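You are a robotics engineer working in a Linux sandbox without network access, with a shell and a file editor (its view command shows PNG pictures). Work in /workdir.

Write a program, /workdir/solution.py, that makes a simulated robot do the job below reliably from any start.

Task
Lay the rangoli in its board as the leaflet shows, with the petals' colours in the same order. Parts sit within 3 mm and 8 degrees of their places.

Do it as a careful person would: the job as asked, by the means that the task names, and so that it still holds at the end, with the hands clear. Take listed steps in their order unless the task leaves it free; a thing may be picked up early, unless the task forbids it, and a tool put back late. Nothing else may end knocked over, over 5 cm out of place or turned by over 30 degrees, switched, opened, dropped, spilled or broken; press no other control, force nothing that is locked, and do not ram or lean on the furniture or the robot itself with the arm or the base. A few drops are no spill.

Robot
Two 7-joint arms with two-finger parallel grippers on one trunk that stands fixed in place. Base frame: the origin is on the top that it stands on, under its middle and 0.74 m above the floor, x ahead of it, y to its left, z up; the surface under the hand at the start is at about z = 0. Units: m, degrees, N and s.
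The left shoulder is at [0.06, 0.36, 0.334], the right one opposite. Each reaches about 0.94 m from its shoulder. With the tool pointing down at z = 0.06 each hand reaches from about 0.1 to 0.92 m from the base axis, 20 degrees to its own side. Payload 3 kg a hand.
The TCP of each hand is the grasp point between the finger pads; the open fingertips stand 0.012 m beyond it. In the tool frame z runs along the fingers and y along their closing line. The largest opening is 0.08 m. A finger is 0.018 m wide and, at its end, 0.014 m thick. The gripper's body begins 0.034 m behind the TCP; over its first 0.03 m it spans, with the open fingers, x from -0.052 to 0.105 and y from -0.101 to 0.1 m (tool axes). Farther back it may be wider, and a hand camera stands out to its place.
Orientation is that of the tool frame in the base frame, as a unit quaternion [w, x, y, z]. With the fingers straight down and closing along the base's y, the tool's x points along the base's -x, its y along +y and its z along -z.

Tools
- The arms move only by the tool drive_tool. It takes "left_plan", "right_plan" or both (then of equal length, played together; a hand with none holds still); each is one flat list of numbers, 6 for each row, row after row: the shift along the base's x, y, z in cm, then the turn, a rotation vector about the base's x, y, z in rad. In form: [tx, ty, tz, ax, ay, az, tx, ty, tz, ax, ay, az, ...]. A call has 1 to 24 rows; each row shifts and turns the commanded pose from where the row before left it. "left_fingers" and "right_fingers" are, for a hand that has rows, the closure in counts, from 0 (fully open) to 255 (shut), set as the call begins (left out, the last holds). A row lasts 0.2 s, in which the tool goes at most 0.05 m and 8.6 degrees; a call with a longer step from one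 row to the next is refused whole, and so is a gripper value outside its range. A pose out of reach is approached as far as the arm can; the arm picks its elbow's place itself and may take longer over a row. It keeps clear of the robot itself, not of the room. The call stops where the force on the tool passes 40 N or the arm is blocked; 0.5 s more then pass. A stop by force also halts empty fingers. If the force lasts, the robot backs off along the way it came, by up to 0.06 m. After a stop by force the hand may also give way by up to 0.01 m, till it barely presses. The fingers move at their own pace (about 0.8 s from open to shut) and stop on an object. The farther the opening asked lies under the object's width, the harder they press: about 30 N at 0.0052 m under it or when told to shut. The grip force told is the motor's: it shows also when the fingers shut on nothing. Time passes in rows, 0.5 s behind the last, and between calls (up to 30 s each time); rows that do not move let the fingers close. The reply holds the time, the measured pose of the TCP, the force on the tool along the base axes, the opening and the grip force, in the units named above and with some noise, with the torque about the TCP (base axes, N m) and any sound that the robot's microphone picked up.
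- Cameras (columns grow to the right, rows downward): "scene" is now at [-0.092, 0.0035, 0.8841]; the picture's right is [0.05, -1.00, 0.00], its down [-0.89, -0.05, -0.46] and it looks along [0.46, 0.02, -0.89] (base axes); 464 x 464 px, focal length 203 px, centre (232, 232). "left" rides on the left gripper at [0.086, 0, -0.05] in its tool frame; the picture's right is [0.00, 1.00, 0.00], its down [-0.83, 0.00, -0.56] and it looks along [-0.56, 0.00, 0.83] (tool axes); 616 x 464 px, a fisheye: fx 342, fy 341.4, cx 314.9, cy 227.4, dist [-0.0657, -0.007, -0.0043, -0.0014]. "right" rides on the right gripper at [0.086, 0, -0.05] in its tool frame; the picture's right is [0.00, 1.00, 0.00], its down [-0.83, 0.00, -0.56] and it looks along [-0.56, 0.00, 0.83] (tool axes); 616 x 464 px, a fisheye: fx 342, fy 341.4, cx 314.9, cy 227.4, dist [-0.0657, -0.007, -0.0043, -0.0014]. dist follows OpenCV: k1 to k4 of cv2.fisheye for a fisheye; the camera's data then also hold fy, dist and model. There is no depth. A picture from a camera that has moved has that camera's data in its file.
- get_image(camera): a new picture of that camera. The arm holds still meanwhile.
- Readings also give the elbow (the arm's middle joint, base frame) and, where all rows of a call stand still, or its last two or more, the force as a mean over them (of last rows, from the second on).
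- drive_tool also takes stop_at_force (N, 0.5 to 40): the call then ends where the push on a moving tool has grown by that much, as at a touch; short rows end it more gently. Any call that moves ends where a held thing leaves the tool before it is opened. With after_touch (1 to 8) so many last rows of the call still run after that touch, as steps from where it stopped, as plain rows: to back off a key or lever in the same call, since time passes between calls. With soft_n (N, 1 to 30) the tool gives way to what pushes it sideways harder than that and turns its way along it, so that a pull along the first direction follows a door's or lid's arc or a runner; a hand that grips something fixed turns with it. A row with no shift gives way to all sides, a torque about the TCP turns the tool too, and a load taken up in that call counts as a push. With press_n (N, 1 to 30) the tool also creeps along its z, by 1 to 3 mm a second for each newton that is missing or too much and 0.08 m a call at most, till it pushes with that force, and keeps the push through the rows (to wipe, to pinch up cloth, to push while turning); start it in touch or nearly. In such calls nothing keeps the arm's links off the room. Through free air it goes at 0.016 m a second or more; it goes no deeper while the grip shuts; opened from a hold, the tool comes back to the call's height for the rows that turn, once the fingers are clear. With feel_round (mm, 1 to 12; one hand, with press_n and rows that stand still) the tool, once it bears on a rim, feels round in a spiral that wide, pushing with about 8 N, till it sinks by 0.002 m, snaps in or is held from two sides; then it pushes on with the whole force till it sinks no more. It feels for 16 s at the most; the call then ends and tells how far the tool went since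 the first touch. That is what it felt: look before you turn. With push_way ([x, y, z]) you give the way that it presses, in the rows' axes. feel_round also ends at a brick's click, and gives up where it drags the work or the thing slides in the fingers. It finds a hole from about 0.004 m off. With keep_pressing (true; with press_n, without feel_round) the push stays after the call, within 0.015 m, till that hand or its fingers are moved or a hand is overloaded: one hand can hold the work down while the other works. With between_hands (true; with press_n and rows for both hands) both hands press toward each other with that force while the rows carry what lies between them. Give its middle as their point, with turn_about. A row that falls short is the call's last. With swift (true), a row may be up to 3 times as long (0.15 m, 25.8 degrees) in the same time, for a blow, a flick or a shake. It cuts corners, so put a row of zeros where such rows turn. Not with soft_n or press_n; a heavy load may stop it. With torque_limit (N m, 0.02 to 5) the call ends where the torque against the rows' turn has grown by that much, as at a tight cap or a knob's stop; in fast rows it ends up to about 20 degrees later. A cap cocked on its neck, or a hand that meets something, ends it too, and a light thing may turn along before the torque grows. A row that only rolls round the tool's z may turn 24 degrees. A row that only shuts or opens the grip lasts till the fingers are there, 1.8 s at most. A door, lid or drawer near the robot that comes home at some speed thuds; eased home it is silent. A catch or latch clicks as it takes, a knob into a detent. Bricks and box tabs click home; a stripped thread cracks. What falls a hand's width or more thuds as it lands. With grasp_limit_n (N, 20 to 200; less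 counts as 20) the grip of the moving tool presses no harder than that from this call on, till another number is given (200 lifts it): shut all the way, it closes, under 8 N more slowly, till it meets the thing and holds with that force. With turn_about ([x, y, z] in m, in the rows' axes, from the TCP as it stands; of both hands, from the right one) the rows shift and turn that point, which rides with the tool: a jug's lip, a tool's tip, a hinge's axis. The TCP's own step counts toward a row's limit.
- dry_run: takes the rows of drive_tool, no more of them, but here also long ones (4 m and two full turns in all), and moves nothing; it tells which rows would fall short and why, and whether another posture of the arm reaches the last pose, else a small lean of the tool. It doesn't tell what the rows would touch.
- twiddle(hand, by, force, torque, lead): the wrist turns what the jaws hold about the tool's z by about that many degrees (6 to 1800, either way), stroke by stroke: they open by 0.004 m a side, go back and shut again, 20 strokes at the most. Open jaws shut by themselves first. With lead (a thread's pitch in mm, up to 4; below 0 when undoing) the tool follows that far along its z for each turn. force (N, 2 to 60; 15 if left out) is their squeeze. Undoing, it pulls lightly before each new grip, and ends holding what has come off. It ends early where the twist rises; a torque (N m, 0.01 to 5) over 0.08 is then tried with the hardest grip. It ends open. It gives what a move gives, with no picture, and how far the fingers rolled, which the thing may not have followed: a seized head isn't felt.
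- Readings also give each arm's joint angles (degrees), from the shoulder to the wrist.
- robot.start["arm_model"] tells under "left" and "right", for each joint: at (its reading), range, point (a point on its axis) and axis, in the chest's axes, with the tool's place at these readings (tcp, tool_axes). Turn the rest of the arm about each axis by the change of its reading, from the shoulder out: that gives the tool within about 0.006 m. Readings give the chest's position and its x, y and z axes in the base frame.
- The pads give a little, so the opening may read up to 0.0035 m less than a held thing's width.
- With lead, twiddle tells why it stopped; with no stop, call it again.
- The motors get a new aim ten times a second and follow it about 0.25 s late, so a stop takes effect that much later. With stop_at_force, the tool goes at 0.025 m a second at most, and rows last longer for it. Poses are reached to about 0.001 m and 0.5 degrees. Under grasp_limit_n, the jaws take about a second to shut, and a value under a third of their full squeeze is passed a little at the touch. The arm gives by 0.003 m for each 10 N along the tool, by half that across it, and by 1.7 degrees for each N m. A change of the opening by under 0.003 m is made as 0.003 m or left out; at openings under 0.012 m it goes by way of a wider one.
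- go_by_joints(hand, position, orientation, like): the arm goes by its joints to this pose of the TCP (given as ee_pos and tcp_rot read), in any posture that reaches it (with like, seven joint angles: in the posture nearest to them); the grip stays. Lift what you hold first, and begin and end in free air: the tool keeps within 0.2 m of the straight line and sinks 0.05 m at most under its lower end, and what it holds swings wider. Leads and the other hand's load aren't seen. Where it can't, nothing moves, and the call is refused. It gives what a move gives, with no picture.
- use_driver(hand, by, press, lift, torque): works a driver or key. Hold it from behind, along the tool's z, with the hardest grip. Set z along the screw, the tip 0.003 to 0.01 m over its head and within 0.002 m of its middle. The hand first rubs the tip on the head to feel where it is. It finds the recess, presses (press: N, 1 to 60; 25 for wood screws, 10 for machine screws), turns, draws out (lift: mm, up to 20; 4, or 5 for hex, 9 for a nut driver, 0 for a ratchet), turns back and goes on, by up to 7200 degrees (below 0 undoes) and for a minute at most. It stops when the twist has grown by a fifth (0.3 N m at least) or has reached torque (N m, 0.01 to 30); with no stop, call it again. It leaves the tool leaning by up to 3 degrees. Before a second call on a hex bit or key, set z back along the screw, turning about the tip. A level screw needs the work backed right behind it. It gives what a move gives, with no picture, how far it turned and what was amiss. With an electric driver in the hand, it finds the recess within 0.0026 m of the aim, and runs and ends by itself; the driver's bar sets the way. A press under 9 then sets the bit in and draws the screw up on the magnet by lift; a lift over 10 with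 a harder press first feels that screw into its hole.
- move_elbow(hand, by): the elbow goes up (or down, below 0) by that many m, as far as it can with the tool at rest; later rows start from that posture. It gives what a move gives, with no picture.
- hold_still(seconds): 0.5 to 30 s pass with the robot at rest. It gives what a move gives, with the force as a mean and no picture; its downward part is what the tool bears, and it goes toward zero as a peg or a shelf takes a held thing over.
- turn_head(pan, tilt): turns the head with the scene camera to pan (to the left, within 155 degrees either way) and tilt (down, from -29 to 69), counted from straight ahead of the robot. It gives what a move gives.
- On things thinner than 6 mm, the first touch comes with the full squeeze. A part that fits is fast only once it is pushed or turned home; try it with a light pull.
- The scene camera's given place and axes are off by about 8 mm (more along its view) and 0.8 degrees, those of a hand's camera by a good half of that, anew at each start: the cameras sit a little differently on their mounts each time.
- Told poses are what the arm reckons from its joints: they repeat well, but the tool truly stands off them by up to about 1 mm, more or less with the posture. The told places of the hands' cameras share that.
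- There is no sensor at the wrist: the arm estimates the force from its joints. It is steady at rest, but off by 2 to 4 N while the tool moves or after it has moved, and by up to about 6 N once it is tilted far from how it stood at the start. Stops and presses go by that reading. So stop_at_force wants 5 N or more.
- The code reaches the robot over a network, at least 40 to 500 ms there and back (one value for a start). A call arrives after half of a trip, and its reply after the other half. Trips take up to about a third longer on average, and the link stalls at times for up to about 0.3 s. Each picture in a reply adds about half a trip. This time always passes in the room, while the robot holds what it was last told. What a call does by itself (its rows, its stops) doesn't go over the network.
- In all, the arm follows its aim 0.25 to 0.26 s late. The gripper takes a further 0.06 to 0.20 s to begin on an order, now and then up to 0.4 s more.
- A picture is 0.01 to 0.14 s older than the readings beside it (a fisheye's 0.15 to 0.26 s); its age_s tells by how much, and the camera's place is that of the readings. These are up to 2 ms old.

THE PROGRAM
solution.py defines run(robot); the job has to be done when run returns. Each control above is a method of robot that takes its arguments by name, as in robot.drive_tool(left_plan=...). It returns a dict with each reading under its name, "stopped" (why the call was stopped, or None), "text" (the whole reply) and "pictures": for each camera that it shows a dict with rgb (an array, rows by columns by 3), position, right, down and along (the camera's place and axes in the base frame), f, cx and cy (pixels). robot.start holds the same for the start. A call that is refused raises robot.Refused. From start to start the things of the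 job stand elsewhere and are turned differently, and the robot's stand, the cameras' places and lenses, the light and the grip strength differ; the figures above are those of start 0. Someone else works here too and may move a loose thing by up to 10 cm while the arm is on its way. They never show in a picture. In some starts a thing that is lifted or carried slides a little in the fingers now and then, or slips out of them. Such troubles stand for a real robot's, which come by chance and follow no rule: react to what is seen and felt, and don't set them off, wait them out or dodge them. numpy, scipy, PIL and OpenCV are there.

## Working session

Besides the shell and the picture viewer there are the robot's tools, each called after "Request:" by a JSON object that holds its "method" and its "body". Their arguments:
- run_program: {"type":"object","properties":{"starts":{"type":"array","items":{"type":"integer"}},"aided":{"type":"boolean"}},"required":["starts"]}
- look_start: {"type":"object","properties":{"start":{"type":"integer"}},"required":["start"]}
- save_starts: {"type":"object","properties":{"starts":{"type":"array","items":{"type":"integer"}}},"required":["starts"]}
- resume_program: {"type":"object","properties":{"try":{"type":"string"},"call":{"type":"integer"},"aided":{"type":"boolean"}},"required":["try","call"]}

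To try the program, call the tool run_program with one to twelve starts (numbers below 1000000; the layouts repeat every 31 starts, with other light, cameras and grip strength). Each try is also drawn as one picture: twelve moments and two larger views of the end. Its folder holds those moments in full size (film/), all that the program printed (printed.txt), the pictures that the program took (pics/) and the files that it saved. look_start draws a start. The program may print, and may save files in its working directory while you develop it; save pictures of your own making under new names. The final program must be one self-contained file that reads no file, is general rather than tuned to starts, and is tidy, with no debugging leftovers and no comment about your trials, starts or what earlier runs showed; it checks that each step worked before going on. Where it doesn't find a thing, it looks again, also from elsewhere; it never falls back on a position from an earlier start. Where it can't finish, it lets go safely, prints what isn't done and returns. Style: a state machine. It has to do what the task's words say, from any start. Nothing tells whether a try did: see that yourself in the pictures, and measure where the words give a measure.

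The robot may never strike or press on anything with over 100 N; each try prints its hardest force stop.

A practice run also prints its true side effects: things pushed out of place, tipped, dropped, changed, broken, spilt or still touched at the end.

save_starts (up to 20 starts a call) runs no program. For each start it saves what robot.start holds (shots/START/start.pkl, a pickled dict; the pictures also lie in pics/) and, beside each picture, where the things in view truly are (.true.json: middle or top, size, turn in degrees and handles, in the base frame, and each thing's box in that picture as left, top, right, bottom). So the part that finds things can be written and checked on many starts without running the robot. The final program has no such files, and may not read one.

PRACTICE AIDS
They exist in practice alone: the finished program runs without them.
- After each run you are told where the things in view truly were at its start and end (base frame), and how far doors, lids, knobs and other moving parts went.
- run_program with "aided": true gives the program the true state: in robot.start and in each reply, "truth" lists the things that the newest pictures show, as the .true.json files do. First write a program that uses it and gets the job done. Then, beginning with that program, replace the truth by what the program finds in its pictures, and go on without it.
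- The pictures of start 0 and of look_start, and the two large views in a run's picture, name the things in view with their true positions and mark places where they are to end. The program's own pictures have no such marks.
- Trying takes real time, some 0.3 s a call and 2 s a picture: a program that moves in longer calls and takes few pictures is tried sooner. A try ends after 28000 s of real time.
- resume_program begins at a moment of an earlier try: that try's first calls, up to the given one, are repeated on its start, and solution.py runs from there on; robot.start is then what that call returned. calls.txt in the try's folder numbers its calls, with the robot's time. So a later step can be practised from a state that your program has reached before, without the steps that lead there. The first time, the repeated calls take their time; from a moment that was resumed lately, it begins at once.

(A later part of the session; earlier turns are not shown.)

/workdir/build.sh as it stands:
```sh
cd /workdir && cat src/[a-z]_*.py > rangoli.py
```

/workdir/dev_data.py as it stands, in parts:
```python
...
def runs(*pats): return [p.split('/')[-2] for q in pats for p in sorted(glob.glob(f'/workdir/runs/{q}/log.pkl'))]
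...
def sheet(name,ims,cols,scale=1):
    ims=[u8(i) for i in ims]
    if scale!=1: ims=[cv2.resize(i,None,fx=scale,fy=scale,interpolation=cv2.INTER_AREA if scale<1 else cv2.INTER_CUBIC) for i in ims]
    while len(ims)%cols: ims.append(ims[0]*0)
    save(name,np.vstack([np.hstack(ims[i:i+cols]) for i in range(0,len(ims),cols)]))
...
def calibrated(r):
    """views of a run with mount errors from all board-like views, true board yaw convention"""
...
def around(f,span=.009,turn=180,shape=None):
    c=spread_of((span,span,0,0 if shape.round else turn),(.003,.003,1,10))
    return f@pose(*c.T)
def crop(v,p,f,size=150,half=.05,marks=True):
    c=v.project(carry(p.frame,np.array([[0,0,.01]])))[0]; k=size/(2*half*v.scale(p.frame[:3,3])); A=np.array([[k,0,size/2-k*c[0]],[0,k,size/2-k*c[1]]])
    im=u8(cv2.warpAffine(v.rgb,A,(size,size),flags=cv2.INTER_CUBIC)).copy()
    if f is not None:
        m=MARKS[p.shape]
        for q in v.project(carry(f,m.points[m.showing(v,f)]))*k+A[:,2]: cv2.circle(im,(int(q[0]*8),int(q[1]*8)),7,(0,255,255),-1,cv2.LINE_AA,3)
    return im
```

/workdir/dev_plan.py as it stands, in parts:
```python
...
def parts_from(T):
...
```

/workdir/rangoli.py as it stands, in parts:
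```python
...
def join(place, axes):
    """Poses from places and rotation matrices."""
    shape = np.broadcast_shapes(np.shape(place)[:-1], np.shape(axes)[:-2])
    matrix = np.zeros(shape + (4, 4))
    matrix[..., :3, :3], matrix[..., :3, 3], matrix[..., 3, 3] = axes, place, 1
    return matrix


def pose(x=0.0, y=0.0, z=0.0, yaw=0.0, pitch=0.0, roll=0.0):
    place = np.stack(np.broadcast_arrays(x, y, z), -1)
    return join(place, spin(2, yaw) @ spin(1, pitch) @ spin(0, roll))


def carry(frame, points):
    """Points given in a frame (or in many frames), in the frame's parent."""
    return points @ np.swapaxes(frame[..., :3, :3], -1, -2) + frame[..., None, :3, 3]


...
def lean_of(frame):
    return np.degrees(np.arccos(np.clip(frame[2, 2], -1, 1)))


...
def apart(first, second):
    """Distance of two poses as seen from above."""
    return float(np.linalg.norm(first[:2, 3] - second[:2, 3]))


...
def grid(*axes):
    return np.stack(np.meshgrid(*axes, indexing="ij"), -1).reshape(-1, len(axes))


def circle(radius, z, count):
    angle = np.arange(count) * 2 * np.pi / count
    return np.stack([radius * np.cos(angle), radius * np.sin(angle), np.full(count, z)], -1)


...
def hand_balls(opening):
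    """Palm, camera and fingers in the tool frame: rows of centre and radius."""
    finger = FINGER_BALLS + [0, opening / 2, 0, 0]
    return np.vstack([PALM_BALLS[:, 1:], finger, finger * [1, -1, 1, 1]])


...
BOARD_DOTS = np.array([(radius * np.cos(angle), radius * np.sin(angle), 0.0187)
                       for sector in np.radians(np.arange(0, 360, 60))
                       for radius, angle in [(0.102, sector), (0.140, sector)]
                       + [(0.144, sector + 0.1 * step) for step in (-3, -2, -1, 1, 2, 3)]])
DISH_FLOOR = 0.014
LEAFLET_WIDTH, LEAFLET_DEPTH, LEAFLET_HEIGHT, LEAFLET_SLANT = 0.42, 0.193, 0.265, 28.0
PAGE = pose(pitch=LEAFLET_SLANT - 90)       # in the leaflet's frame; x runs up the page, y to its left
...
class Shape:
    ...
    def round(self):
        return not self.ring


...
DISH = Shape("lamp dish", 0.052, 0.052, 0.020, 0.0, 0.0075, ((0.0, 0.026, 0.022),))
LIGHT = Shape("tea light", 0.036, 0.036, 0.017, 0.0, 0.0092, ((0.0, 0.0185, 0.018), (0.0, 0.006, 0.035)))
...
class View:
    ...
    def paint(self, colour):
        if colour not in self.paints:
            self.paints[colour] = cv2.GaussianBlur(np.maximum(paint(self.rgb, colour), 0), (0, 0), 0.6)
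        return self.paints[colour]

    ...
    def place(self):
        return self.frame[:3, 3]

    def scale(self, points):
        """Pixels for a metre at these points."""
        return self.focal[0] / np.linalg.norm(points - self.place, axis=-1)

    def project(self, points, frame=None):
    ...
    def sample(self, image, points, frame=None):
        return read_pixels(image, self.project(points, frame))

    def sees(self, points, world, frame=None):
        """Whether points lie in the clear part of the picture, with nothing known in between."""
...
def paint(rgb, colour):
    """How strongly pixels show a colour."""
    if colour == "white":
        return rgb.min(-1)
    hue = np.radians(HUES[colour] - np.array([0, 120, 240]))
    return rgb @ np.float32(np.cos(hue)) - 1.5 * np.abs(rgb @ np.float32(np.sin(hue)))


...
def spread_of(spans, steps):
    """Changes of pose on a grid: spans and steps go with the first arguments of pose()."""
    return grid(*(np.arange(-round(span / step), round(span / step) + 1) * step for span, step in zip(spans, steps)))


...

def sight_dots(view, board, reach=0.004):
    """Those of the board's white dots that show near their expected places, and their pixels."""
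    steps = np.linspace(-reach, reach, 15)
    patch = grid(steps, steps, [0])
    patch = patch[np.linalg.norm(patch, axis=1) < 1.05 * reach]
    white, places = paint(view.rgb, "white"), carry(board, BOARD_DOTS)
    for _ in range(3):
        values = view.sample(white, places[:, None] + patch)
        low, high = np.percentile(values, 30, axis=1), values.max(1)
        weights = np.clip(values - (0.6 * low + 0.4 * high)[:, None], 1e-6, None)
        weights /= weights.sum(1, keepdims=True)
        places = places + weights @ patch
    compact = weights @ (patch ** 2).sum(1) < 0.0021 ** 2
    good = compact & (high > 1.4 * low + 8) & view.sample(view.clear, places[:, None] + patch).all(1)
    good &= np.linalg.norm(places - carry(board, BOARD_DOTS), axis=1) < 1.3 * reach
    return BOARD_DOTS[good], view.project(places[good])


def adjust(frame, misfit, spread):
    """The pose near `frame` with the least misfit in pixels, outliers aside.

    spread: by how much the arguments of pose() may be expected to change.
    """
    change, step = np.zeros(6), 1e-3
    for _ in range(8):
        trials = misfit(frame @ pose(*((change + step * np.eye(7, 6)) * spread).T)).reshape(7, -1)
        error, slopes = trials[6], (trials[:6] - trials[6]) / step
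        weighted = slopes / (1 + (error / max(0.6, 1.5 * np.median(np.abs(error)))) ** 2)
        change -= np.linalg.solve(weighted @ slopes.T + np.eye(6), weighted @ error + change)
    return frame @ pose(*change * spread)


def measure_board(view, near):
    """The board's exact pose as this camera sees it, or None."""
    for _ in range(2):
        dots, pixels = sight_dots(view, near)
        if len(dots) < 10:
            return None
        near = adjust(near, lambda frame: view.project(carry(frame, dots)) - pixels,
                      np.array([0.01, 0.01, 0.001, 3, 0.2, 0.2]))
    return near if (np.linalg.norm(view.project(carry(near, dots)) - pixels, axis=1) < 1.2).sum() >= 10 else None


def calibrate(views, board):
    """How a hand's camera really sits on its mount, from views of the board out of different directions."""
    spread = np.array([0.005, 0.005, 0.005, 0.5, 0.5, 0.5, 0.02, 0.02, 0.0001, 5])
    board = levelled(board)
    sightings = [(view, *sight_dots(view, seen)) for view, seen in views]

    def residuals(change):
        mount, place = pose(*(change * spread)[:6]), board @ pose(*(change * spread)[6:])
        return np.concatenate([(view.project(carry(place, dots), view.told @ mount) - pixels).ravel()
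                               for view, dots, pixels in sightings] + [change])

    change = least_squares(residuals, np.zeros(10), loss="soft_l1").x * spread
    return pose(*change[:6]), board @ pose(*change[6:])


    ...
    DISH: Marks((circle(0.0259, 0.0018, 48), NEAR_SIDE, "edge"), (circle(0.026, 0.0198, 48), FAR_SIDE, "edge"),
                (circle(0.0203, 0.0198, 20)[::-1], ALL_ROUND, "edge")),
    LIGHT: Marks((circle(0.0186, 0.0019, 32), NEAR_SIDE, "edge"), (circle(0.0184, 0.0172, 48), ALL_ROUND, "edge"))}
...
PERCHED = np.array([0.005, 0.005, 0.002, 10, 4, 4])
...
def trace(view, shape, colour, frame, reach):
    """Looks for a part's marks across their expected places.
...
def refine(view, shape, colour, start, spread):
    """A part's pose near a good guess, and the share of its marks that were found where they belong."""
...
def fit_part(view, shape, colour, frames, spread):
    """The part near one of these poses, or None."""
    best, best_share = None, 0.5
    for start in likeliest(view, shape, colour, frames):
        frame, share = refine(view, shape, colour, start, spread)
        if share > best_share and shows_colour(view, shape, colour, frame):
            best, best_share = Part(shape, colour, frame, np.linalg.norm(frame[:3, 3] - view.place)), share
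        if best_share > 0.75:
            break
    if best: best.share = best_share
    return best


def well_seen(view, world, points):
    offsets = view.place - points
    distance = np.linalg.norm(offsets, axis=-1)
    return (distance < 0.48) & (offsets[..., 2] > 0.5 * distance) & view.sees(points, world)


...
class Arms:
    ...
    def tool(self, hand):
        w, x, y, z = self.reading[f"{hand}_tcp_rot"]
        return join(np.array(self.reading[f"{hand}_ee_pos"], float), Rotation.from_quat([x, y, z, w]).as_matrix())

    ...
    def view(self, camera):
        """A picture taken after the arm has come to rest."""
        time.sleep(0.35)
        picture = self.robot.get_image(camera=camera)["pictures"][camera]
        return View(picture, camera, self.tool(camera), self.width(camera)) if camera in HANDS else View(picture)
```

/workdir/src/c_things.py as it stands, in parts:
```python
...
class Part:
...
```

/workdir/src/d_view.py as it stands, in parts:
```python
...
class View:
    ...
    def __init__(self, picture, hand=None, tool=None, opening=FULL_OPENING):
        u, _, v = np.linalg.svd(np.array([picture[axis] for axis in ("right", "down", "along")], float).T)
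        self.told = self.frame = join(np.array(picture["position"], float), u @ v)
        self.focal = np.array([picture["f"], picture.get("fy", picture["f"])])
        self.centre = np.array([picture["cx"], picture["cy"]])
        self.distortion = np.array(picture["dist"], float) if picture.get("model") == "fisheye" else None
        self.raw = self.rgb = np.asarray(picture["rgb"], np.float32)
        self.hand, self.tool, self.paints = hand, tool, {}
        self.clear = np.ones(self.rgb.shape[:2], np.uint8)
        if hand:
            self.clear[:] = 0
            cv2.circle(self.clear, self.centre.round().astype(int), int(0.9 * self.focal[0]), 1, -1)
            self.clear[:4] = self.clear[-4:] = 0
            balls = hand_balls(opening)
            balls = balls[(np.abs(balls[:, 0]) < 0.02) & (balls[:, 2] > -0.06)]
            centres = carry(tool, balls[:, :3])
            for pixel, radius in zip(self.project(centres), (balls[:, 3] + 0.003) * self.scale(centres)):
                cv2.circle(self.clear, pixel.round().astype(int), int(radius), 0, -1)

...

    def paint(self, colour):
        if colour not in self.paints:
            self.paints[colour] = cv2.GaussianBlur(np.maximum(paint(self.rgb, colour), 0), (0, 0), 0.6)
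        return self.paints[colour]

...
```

View /workdir/pics/a.png

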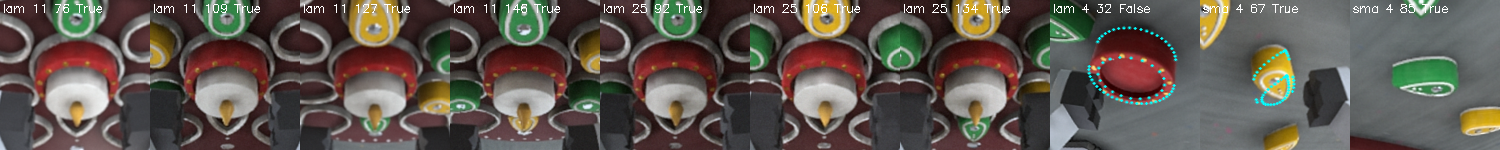

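```bash
cd /workdir && cat > dev_t.py <<'E'
from dev_data import *
ims=[]
for r in runs('011*','010*'):
    w,V=calibrated(r)
    for v in V:
        for p in parts_from(v.truth):
            if v.hand and p.shape is DISH and v.tag in('placed','hover') and apart(p.frame,v.tool)<.02 and not any(q.shape is LIGHT and apart(q.frame,p.frame)<.01 and q.frame[2,3]<.04 for q in parts_from(v.truth)):
                f,q=refine(v,DISH,'red',p.frame,PERCHED); im=crop(v,p,f,260,.036)
                s,u,n,st=trace(v,DISH,'red',f,.002)
                c=v.project(carry(p.frame,np.array([[0,0,.01]])))[0]; k=260/(2*.036*v.scale(p.frame[:3,3]))
                for x in (u[s]-c)*k+130: cv2.circle(im,x.round().astype(int),1,(255,255,0),-1)
                cv2.putText(im,'%.2f %.1f %s'%(q,lean_of(f),((f-p.frame)[:3,3]*1000).round(1)),(2,12),0,.4,(255,255,255)); ims.append(im)
sheet('a.png',ims[:18],6)
E
OMP_NUM_THREADS=1 python dev_t.py
```

```text
(no output)
```

View /workdir/pics/a.png

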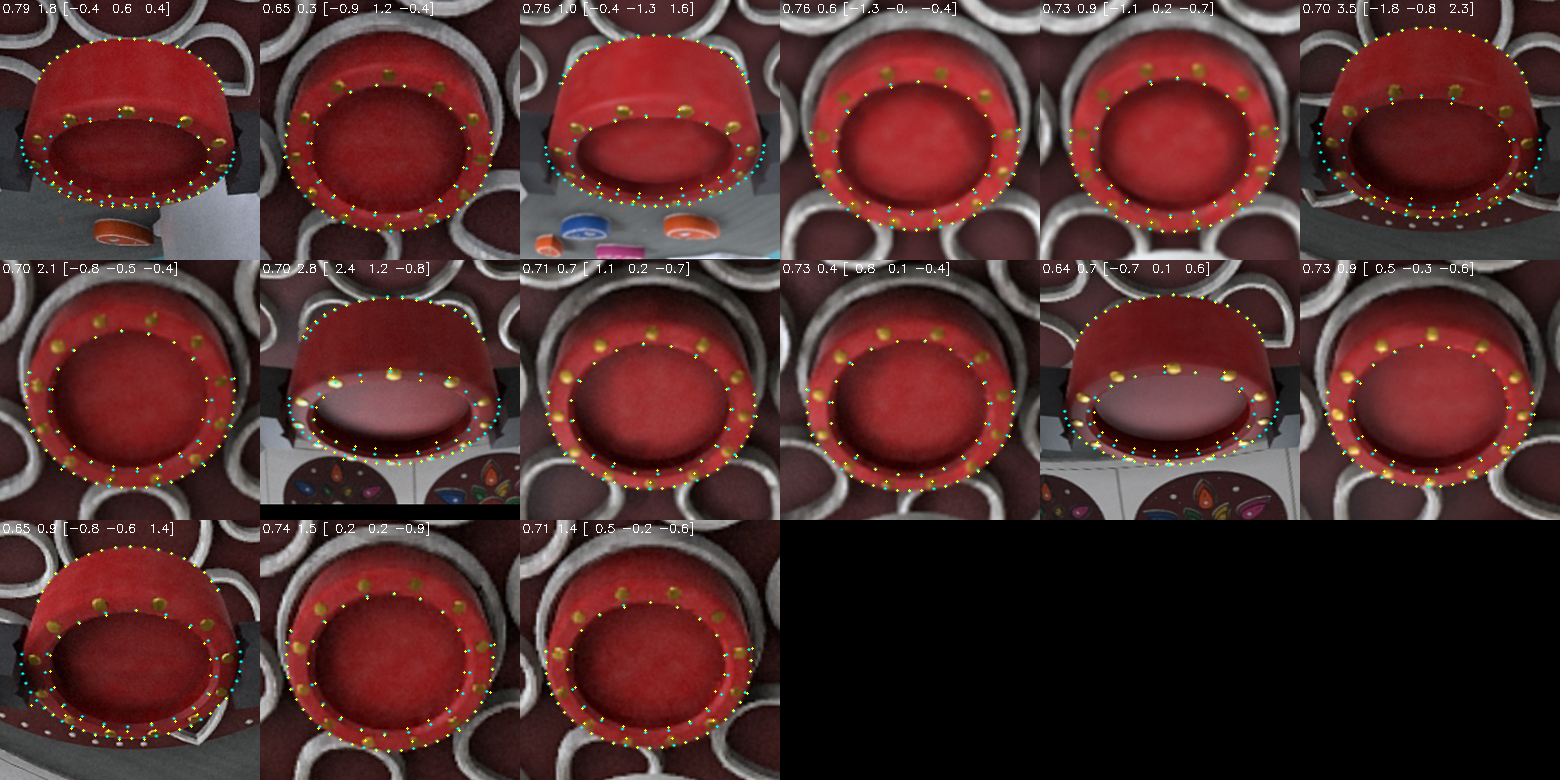

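```bash
cd /workdir && python - <<'E'
p='src/f_board.py'; s=open(p).read()
a=s.index('def sight_dots'); b=s.index('def adjust')
s=s[:a]+'''def sight_dots(view, colour, dots, frame):
    """Those of a thing's dots that show near their expected places, and their pixels."""
    patch = spread_of((0.004, 0.004, 0), (0.0005, 0.0005, 1))
    patch = patch[np.linalg.norm(patch, axis=1) < 0.0041]
    places = dots
    for _ in range(3):
        values = view.sample(view.paint(colour), carry(frame, places[:, None] + patch))
        low, high = np.percentile(values, 30, axis=1), values.max(1)
        weights = np.clip(values - (0.6 * low + 0.4 * high)[:, None], 1e-6, None)
        weights /= weights.sum(1, keepdims=True)
        places = places + weights @ patch
    good = ((weights @ (patch ** 2).sum(1) < 0.0021 ** 2) & (high > 1.4 * low + 8)
            & view.sample(view.clear, carry(frame, places[:, None] + patch / 2)).all(1)
            & (np.linalg.norm(places - dots, axis=1) < 0.005))
    return dots[good], view.project(carry(frame, places[good]))


'''+s[b:]
a=s.index('def measure_board'); b=s.index('def calibrate')
s=s[:a]+'''def fit_dots(view, colour, all_dots, near, spread, fewest):
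    """The exact pose of a dotted thing as this camera sees it, or None."""
    frame = near
    for _ in range(2):
        dots, pixels = sight_dots(view, colour, all_dots, frame)
        if len(dots) < fewest:
            return None
        frame = adjust(near, lambda trial: view.project(carry(trial, dots)) - pixels, spread)
    errors = np.linalg.norm(view.project(carry(frame, dots)) - pixels, axis=1)
    return frame if (errors < max(1.2, 0.0006 * view.scale(frame[:3, 3]))).sum() >= fewest else None


def measure_board(view, near):
    return fit_dots(view, "white", BOARD_DOTS, near, np.array([0.01, 0.01, 0.002, 3, 0.2, 0.2]), 12)


'''+s[b:]
s=s.replace("*sight_dots(view, seen))",'*sight_dots(view, "white", BOARD_DOTS, seen))')
open(p,'w').write(s)
p='src/g_parts.py'; s=open(p).read()
s=s.replace('''    if best: best.share = best_share
    return best
''','''    if best and shape is DISH:
        turns = pose(yaw=np.arange(-15, 15, 1.5))
        turn = turns[view.sample(view.paint("yellow"), carry(best.frame @ turns, DISH_DOTS)).sum(1).argmax()]
        exact = fit_dots(view, "yellow", DISH_DOTS, best.frame @ turn, spread, 6)
        if exact is not None:
            best.frame = exact @ turn.T
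    return best
''').replace("circle(0.0203, 0.0198, 20)","circle(0.0197, 0.0198, 20)")
open(p,'w').write(s)
p='src/c_things.py'; s=open(p).read()
s=s.replace("DISH_FLOOR = 0.014\n","DISH_FLOOR, DISH_DOTS = 0.014, circle(0.0235, 0.0207, 12)\n")
open(p,'w').write(s)
E
sh build.sh; cat > dev_t.py <<'E'
from dev_data import *
import rangoli as R
C=[]
for r in runs('011*','010*'):
    w,V=calibrated(r)
    for v in V:
        for p in parts_from(v.truth):
            if v.hand and p.shape is DISH and v.tag in('placed','hover','pick') and apart(p.frame,v.tool)<.02 and not any(q.shape is LIGHT and apart(q.frame,p.frame)<.01 and q.frame[2,3]<.04 for q in parts_from(v.truth)): C.append((v,p))
for rad,z in ((.0235,.0207),(.023,.0205),(.0232,.021)):
    R.DISH_DOTS=circle(rad,z,12); E={}
    for v,p in C:
        f=fit_part(v,DISH,'red',around(p.frame,.006,shape=DISH),PERCHED).frame
        E.setdefault('held' if p.frame[2,3]>.04 else 'down',[]).append([*(v.tool[:3,:3].T@(f-p.frame)[:3,3])*1000,lean_of(f)])
    for k,a in E.items(): print(rad,z,k,len(a),np.mean(a,0).round(2),np.std(a,0).round(2),np.abs(a).max(0).round(1))
E
OMP_NUM_THREADS=1 python dev_t.py
cat > dev_t2.py <<'E'
from dev_data import *
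ims=[]
for r in runs('011*'):
    w,V=calibrated(r); V=[v for v in V if v.tag in('board','survey','leaflet')]
    xs,ys=np.arange(.9,-.05,-.01),np.arange(.95,-.95,-.01); cells=grid(xs,ys,[0]); d=np.linalg.norm(cells-w.board[:3,3],axis=1)
    S=np.zeros((3,len(cells))); N=S.copy()
    for v in V:
        ok=well_seen(v,w,cells); g=v.paint('white'); level=np.median(v.sample(g,cells[ok&(d>.17)&(d<.5)&(cells[:,0]>.1)&(cells[:,0]<.65)]))
        for k,z in enumerate((0,.035,.07)):
            P=cells+[0,0,z]; ok=v.sees(P,w)&(np.linalg.norm(P-v.place,axis=1)<.6)&((v.place-P)[:,2]>.35*np.linalg.norm(P-v.place,axis=1)); S[k]+=ok*np.clip(v.sample(g,P)/level,0,2); N[k]+=ok
    m=(S/np.maximum(N,1)).reshape(3,len(xs),len(ys)); ims+=[np.dstack([a*120]*3) for a in (m[0],m[2],m.min(0))]
    print(r,[(t['name'],t['centre'],t['size']) for v in V for t in v.truth if 'mug' in t['name']][:1])
sheet('a.png',ims,3,2.4)
E
OMP_NUM_THREADS=1 python dev_t2.py
```

```text
0.0235 0.0207 down 16 [-1.32  0.01  1.33  0.42] [0.66 0.57 0.22 0.26] [2.5 1.  1.8 0.9]
0.0235 0.0207 held 6 [-0.91  0.19 -0.26  0.93] [1.06 0.51 0.38 1.15] [2.1 1.1 1.  3.5]
0.023 0.0205 down 16 [ 0.1   0.02 -0.74  0.35] [0.7  0.55 0.18 0.23] [1.9 1.  1.2 0.8]
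0.023 0.0205 held 6 [ 0.65  0.21 -1.35  0.93] [1.09 0.49 0.38 1.08] [2.5 1.1 2.  3.3]
0.0232 0.021 down 16 [-0.43  0.02  0.44  0.36] [0.67 0.56 0.19 0.23] [1.7 1.  0.8 0.7]
0.0232 0.021 held 6 [ 0.05  0.2  -0.53  0.93] [1.05 0.5  0.38 1.13] [1.8 1.1 1.2 3.4]
011_start1 [('enamel mug', [0.68, 0.77, 0.04], [0.118, 0.086, 0.08])]
011_start11 [('enamel mug', [0.68, 0.47, 0.04], [0.118, 0.086, 0.08])]
011_start18 [('enamel mug', [0.68, 0.27, 0.04], [0.118, 0.086, 0.08])]
011_start25 [('enamel mug', [0.68, 0.77, 0.04], [0.118, 0.086, 0.08])]
011_start28 [('enamel mug', [0.68, 0.47, 0.04], [0.118, 0.086, 0.08])]
011_start4 [('enamel mug', [0.63, 0.42, 0.04], [0.118, 0.086, 0.08])]
```

View /workdir/pics/a.png

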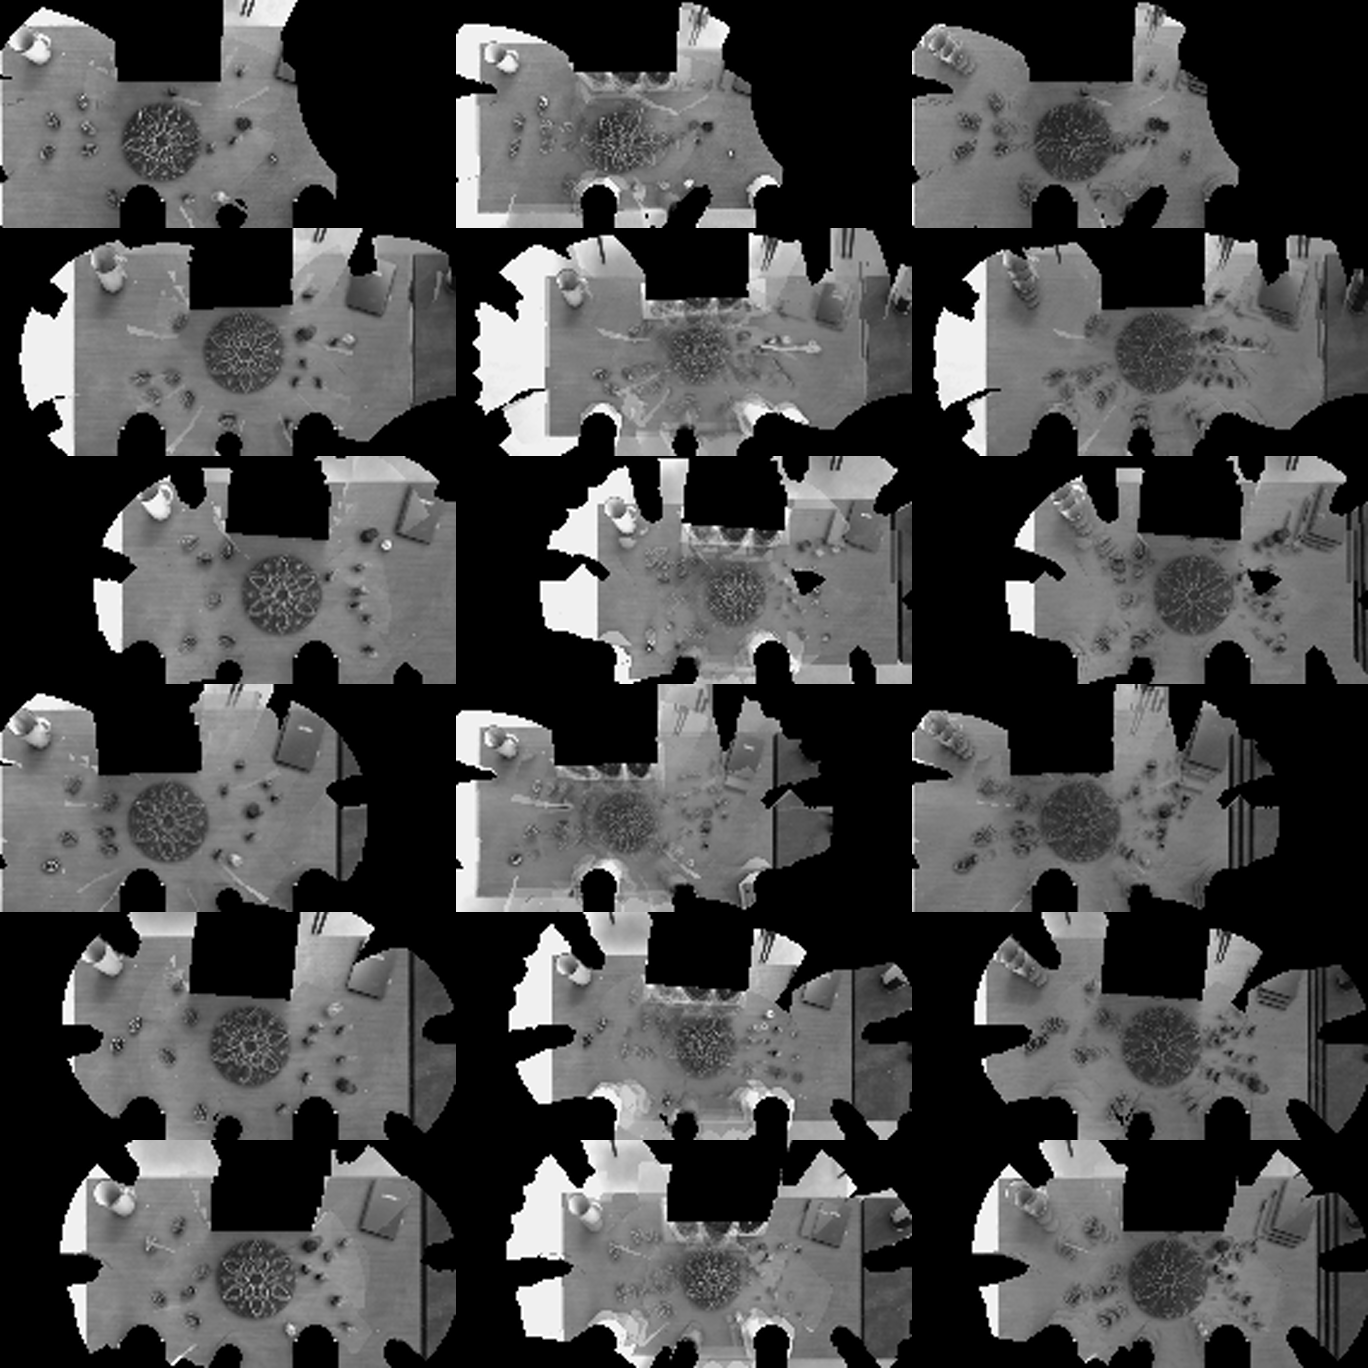

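```bash
cd /workdir && sed -i 's/circle(0.0235, 0.0207, 12)/circle(0.02315, 0.0205, 12)/' src/c_things.py && python - <<'E'
p='/workdir/src/d_view.py'; s=open(p).read()
a=s.index('        self.told = self.frame'); b=s.index('    def paint(')
s=s[:a]+'''        self.told = join(np.array(picture["position"], float), u @ v)
        self.focal = np.array([picture["f"], picture.get("fy", picture["f"])])
        self.centre = np.array([picture["cx"], picture["cy"]])
        self.distortion = np.array(picture["dist"], float) if picture.get("model") == "fisheye" else None
        self.raw = np.asarray(picture["rgb"], np.float32)
        self.hand, self.tool, self.opening = hand, tool, opening
        self.correct(np.eye(4), 1)

    def correct(self, mount_error, gains):
        """Applies what is known of the camera's seat on its mount and of its colour cast."""
        self.frame, self.rgb, self.paints = self.told @ mount_error, self.raw * np.float32(gains), {}
        self.clear = np.full(self.rgb.shape[:2], self.hand is None, np.uint8)
        if self.hand:
            cv2.circle(self.clear, self.centre.round().astype(int), int(0.9 * self.focal[0]), 1, -1)
            self.clear[:4] = self.clear[-4:] = 0
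            balls = hand_balls(self.opening)
            balls = balls[(np.abs(balls[:, 0]) < 0.02) & (balls[:, 2] > -0.06)]
            centres = carry(self.tool, balls[:, :3])
            for pixel, radius in zip(self.project(centres), (balls[:, 3] + 0.003) * self.scale(centres)):
                cv2.circle(self.clear, pixel.round().astype(int), int(radius), 0, -1)
        return self

'''+s[b:]
open(p,'w').write(s)
E
sh build.sh; cat > dev_t2.py <<'E'
from dev_data import *
ims=[]
for r in runs('011*'):
    w,V=calibrated(r); V=[v for v in V if v.tag in('board','survey','leaflet')]
    mug=[t['centre'] for v in V for t in v.truth if 'mug' in t['name']][0]
    xs,ys=np.arange(0,.85,.0025),np.arange(-.95,.95,.0025); out=[]
    for v in V:
      best=[]
      for z,rad in ((.079,.041),):
        cells=grid(xs,ys,[z]).reshape(len(xs),len(ys),3)
        g=v.sample(v.rgb[...,0].copy(),cells); c=cv2.morphologyEx(g,cv2.MORPH_CLOSE,np.ones((5,5))); val=np.minimum((c-g)/(c+20)/.25,1)*v.sample(v.clear,cells)
        d=np.linalg.norm(spread_of((.05,.05),(.0025,.0025)),axis=1).reshape(41,41); k=np.exp(-((d-rad)/.0015)**2); k2=np.exp(-((d-rad+.009)/.003)**2); sc=cv2.filter2D(val,-1,k/k.sum()-k2/k2.sum())
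        pk=(sc==cv2.dilate(sc,np.ones((21,21))))&(sc>.15); P=cells[pk]; s=sc[pk]; ok=v.sees(P,w)&(np.linalg.norm(P-v.place,axis=1)<.65)
        t=np.linalg.norm(P[:,:2]-mug[:2],axis=1)<.04
        out.append(('%.2f'%max([0,*s[ok&~t]]))+(' M%.2f %s d%.2f'%(s[t].max(),(P[t][s[t].argmax(),:2]-mug[:2]).round(3),np.linalg.norm(mug-v.place)) if t.any() else ''))
        if v.sees(np.array([mug]),w)[0] and np.linalg.norm(mug-v.place)<.65:
            im=crop(v,Part(DISH,'red',pose(*mug)),None,200,.1); ims.append(im)
    print(r,out)
sheet('a.png',ims[:21],7)
E
OMP_NUM_THREADS=1 python dev_t2.py
```

```text
011_start1 ['0.26', '0.30', '0.31 M0.40 [-0.003  0.02 ] d0.45', '0.21', '0.20', '0.21', '0.23', '0.24']
011_start11 ['0.26', '0.22', '0.24', '0.21', '0.25 M0.48 [-0.003  0.012] d0.44', '0.28', '0.28', '0.22', '0.30', '0.28 M0.21 [-0.008  0.01 ] d0.77', '0.29', '0.26']
011_start18 ['0.21', '0.19', '0.23', '0.26 M0.47 [-0.003  0.012] d0.48', '0.23', '0.41', '0.22', '0.24', '0.26', '0.19', '0.29']
011_start25 ['0.36', '0.28', '0.25', '0.31 M0.38 [-0.005  0.02 ] d0.45', '0.20', '0.28', '0.26', '0.24', '0.31', '0.22 M0.26 [-0.003  0.017] d0.71', '0.27', '0.27']
011_start28 ['0.23', '0.22', '0.27', '0.28 M0.45 [-0.003  0.02 ] d0.46', '0.26', '0.22', '0.29', '0.31', '0.21 M0.51 [-0.005  0.015] d0.78', '0.28']
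011_start4 ['0.26', '0.23', '0.29', '0.23 M0.35 [-0.002  0.02 ] d0.41', '0.31 M0.33 [-0.002  0.015] d0.53', '0.24', '0.25', '0.29', '0.25', '0.30']
```

View /workdir/pics/a.png

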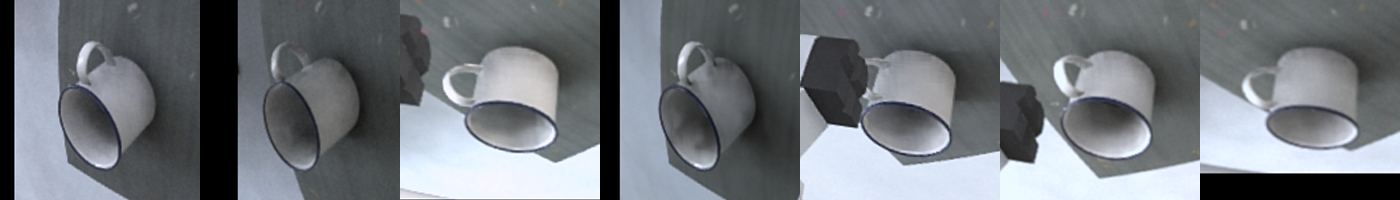

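```bash
cd /workdir && cat > dev_t2.py <<'E'
from dev_data import *
D=[]
for r in runs('011*'):
    w,V=calibrated(r); V=[v for v in V if v.tag in('board','survey','leaflet')]
    mug=np.array([t['centre'] for v in V for t in v.truth if 'mug' in t['name']][0]); D+=[(w,v,mug) for v in V]
def peaks(w,v,z,rad):
    st=np.arange(-.5,.5,.0025); cells=(grid(st,st,[z])+[*v.place[:2],0]).reshape(len(st),len(st),3)
    g=v.sample(v.paint('white'),cells); c=cv2.morphologyEx(g,cv2.MORPH_CLOSE,np.ones((5,5))); val=np.minimum((c-g)/(c+20)/.2,1)*v.sample(v.clear,cells)
    d=np.linalg.norm(spread_of((.05,.05),(.0025,.0025)),axis=1).reshape(41,41); k=np.exp(-((d-rad)/.0015)**2); k2=d<rad-.008; sc=cv2.filter2D(val,-1,k/k.sum()-2*k2/k2.sum())
    pk=(sc==cv2.dilate(sc,np.ones((21,21))))&(sc>.15); P=cells[pk]; s=sc[pk]; ok=v.sees(P,w)&(np.linalg.norm(P-v.place,axis=1)<.6)
    return P[ok],s[ok]
for z in (.075,.079):
  for rad in (.039,.041,.043):
    T=[];F=[]
    for w,v,mug in D:
        P,s=peaks(w,v,z,rad); t=np.linalg.norm(P[:,:2]-mug[:2],axis=1)<.04; T+=[s[t].max()] if t.any() else []; F+=list(s[~t])
    print(z,rad,np.round(T,2),np.sort(F)[-6:].round(2))
E
OMP_NUM_THREADS=1 python dev_t2.py
```

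```text
0.075 0.039 [0.3  0.29 0.36 0.18 0.34 0.3  0.27] [0.41 0.43 0.44 0.45 0.48 0.51]
0.075 0.041 [0.36 0.39 0.44 0.26 0.42 0.33 0.29] [0.35 0.37 0.38 0.39 0.46 0.47]
0.075 0.043 [0.53 0.58 0.63 0.41 0.63 0.43 0.33] [0.31 0.31 0.33 0.36 0.36 0.39]
0.079 0.039 [0.3  0.3  0.36 0.19 0.36 0.29 0.27] [0.38 0.44 0.44 0.49 0.51 0.58]
0.079 0.041 [0.4  0.44 0.51 0.27 0.46 0.34 0.3 ] [0.35 0.35 0.39 0.44 0.46 0.5 ]
0.079 0.043 [0.57 0.59 0.67 0.54 0.67 0.51 0.31] [0.32 0.33 0.33 0.35 0.36 0.41]
```

```bash
cd /workdir && sed -i 's/for z in (.075,.079):/for z in (.079,.083):/; s/for rad in (.039,.041,.043):/for rad in (.043,.0445,.046):/' dev_t2.py && OMP_NUM_THREADS=1 python dev_t2.py
```

```text
0.079 0.043 [0.57 0.59 0.67 0.54 0.67 0.51 0.31] [0.32 0.33 0.33 0.35 0.36 0.41]
0.079 0.0445 [0.55 0.44 0.57 0.45 0.61 0.48 0.26] [0.3  0.3  0.3  0.31 0.33 0.35]
0.079 0.046 [0.38 0.29 0.32 0.23 0.39 0.35 0.22] [0.29 0.29 0.3  0.31 0.31 0.34]
0.083 0.043 [0.65 0.52 0.66 0.48 0.61 0.55 0.29] [0.3  0.31 0.31 0.33 0.33 0.34]
0.083 0.0445 [0.45 0.35 0.42 0.31 0.5  0.43 0.25] [0.29 0.29 0.3  0.32 0.35 0.41]
0.083 0.046 [0.31 0.23 0.26 0.18 0.31 0.32 0.22] [0.29 0.3  0.32 0.32 0.33 0.48]
```

```bash
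cd /workdir && grep -h "  w " runs/011_start{11,25}/out.txt | cut -c1-175 | head -30; cat runs/011_start11/printed.txt | head; ls runs/011_start11
```

```text
   w 0.0514 err [ 0.1  0.2 -0.5] inhand [ 1.2 -0.8  0.4] 136 down True [ 0.2 -0.3 -0.2] [ 0.2  0.  -0.3] [1.4, 1.8, 1.3] end [1. 0. 0.] 136
   w 0.0343 err [-0.2 -0.2 -0.6] inhand [ 0.6 -0.7  1.1] 105 down True [0.  0.2 0.4] [-0.1  0.1 -0.1] [0.1, 0.4, 1.1] end [0. 0. 0.] 105
   w 0.0228 err [ 0.3  0.  -0.2] inhand [ 0.4 -0.3  0.6] -2 down True [0.2 0.4 0.2] [ 0.1  0.6 -0.1] [2.7, 0.7, 1.7] end [ 0.5 -0.1  0. ] -2
   w 0.0228 err [-0.1  0.1 -0.8] inhand [-0.1  0.2  0.7] 0 down True [ 0.3 -0.  -0.3] [ 0.2  0.3 -0.3] [-0.3, 1.3, 1.3] end [-0.1  0.5  0. ] 0
   w 0.0228 err [-0.1  0.2 -0.7] inhand [0.4 0.3 0.8] 0 down True [ 0.1 -0.3  0.1] [ 0.2 -0.  -0.4] [-0.6, -0.3, -0.3] end [ 0.5 -0.5  0. ] 0
   w 0.0228 err [ 0.4  0.4 -0.5] inhand [ 0.7  1.4 -0. ] 0 down True [0.4 0.3 0.1] [-0.5 -0.5  1.5] [-2.1, -1.7, 6.4] end [0.5 0.5 0. ] 0
   w 0.0228 err [ 0.2  0.2 -0.7] inhand [-0.3 -0.8 -0.1] 0 down True [ 0.  -0.4  0.3] [ 0.2  0.1 -0.1] [-0.3, 0.2, 0.2] end [0.1 0.5 0. ] 0
   w 0.037 err [-0.   0.  -0.6] inhand [-0.3 -0.3  0.2] 0 down True [-0.   0.  -0.1] [0.1 0.2 0. ] [-1.2, -0.8, 0.7] end [ 0.1 -0.5  0. ] 0
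   w 0.037 err [ 0.3 -0.7 -0.5] inhand [-0.1 -0.5  0.3] 0 down True [1.1 0.4 0.5] [ 0.5 -0.3 -0.4] [1.7, 0.6, 1.7] end [ 0.5 -0.2  0. ] 0
   w 0.037 err [ 0.6 -0.1 -0.7] inhand [1.1 0.4 0.6] 1 down True [ 0.6  0.1 -0.2] [ 0.4 -0.2  0.1] [-1.9, 0.9, 2.5] end [1.6 0.3 0. ] 1
   w 0.0365 err [ 0.9 -0.4  0.1] inhand [ 0.5  1.1 -0.7] 1 down False [ 0.  -0.3  0.1] [ 0.6 -0.2  4.5] [2.2, -0.2, 0.9] end [ 0.4 -0.3  0. ] 1
   w 0.066 err [ 0.4  0.4 -0.3] inhand [-1.1  0.8  0.4] 0 down True [ 0.1  0.7 -0.3] [-0.2  0.3  0.1] [-0.7, 0.3, 0.8] end [-1.  1.  0.] 0
   w 0.037 err [-0.1  0.9 -0.6] inhand [-0.3  0.7  0.8] -1 down True [ 0.3 -0.2  0.2] [1.1 0.2 0.6] [2.4, 0.6, 1.8] end [0.5 1.2 0. ] -1
   w 0.066 err [ 0.5  0.  -0.1] inhand [-1.1  0.7  0.5] 0 down True [-0.3  0.4 -0.1] [-0.4  0.1 -0.1] [1.2, 0.2, 0.9] end [-1.  1.  0.] 0
   w 0.051 err [ 0.1  0.7 -0.5] inhand [0.5 0.4 0.3] 60 down True [ 0.3 -0.3  0.3] [ 0.5 -0.4  0. ] [1.5, 0.1, 0.3] end [1. 0. 0.] 60
   w 0.034 err [ 0.4 -0.4 -0.2] inhand [ 0.1 -0.1  0.2] -30 down True [0.3 0.6 0.5] [-0.3 -0.2  0.2] [0.0, 1.2, -0.6] end [0. 0. 0.] -30
   w 0.0228 err [ 0.3 -0.6 -0.5] inhand [-0.4 -0.9 -0.1] 0 down True [0.4 0.4 0.2] [-0.2  0.3  0.6] [1.1, -0.6, -0.4] end [-0.5  0.5  0. ] 0
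   w 0.0224 err [ 0.2  0.  -0.3] inhand [-0.7  0.5  0.2] -1 down True [-0.3  0.5 -0.2] [0.  0.5 0.2] [0.1, -0.5, -0.7] end [-0.5  0.9  0. ] -1
   w 0.0224 err [-0.   0.4 -0.1] inhand [-0.2 -1.3 -0.1] 0 down True [0.4 0.4 0.5] [-0.4 -0.1  0.4] [-1.2, -2.2, -0.4] end [-0.9 -0.5  0. ] 0
   w 0.0224 err [-0.1 -0.2 -0.2] inhand [-0.7  0.8  0.1] 1 down False [-0.1  0.   0.2] [ 0.8 -0.6  2.9] [-1.0, -1.5, 0.3] end [-0.1 -0.5  0. ] 1
   w 0.0224 err [ 0.  -0.  -0.3] inhand [-0.8 -0.1 -0.4] 2 down True [-0.5 -0.1  0.4] [-0.7 -0.5  1.8] [-3.1, -4.8, 4.2] end [-0.5  0.1  0. ] 2
calls.txt
film
film.png
log.pkl
mount.pkl
out.txt
pics
printed.txt
solution.py
```

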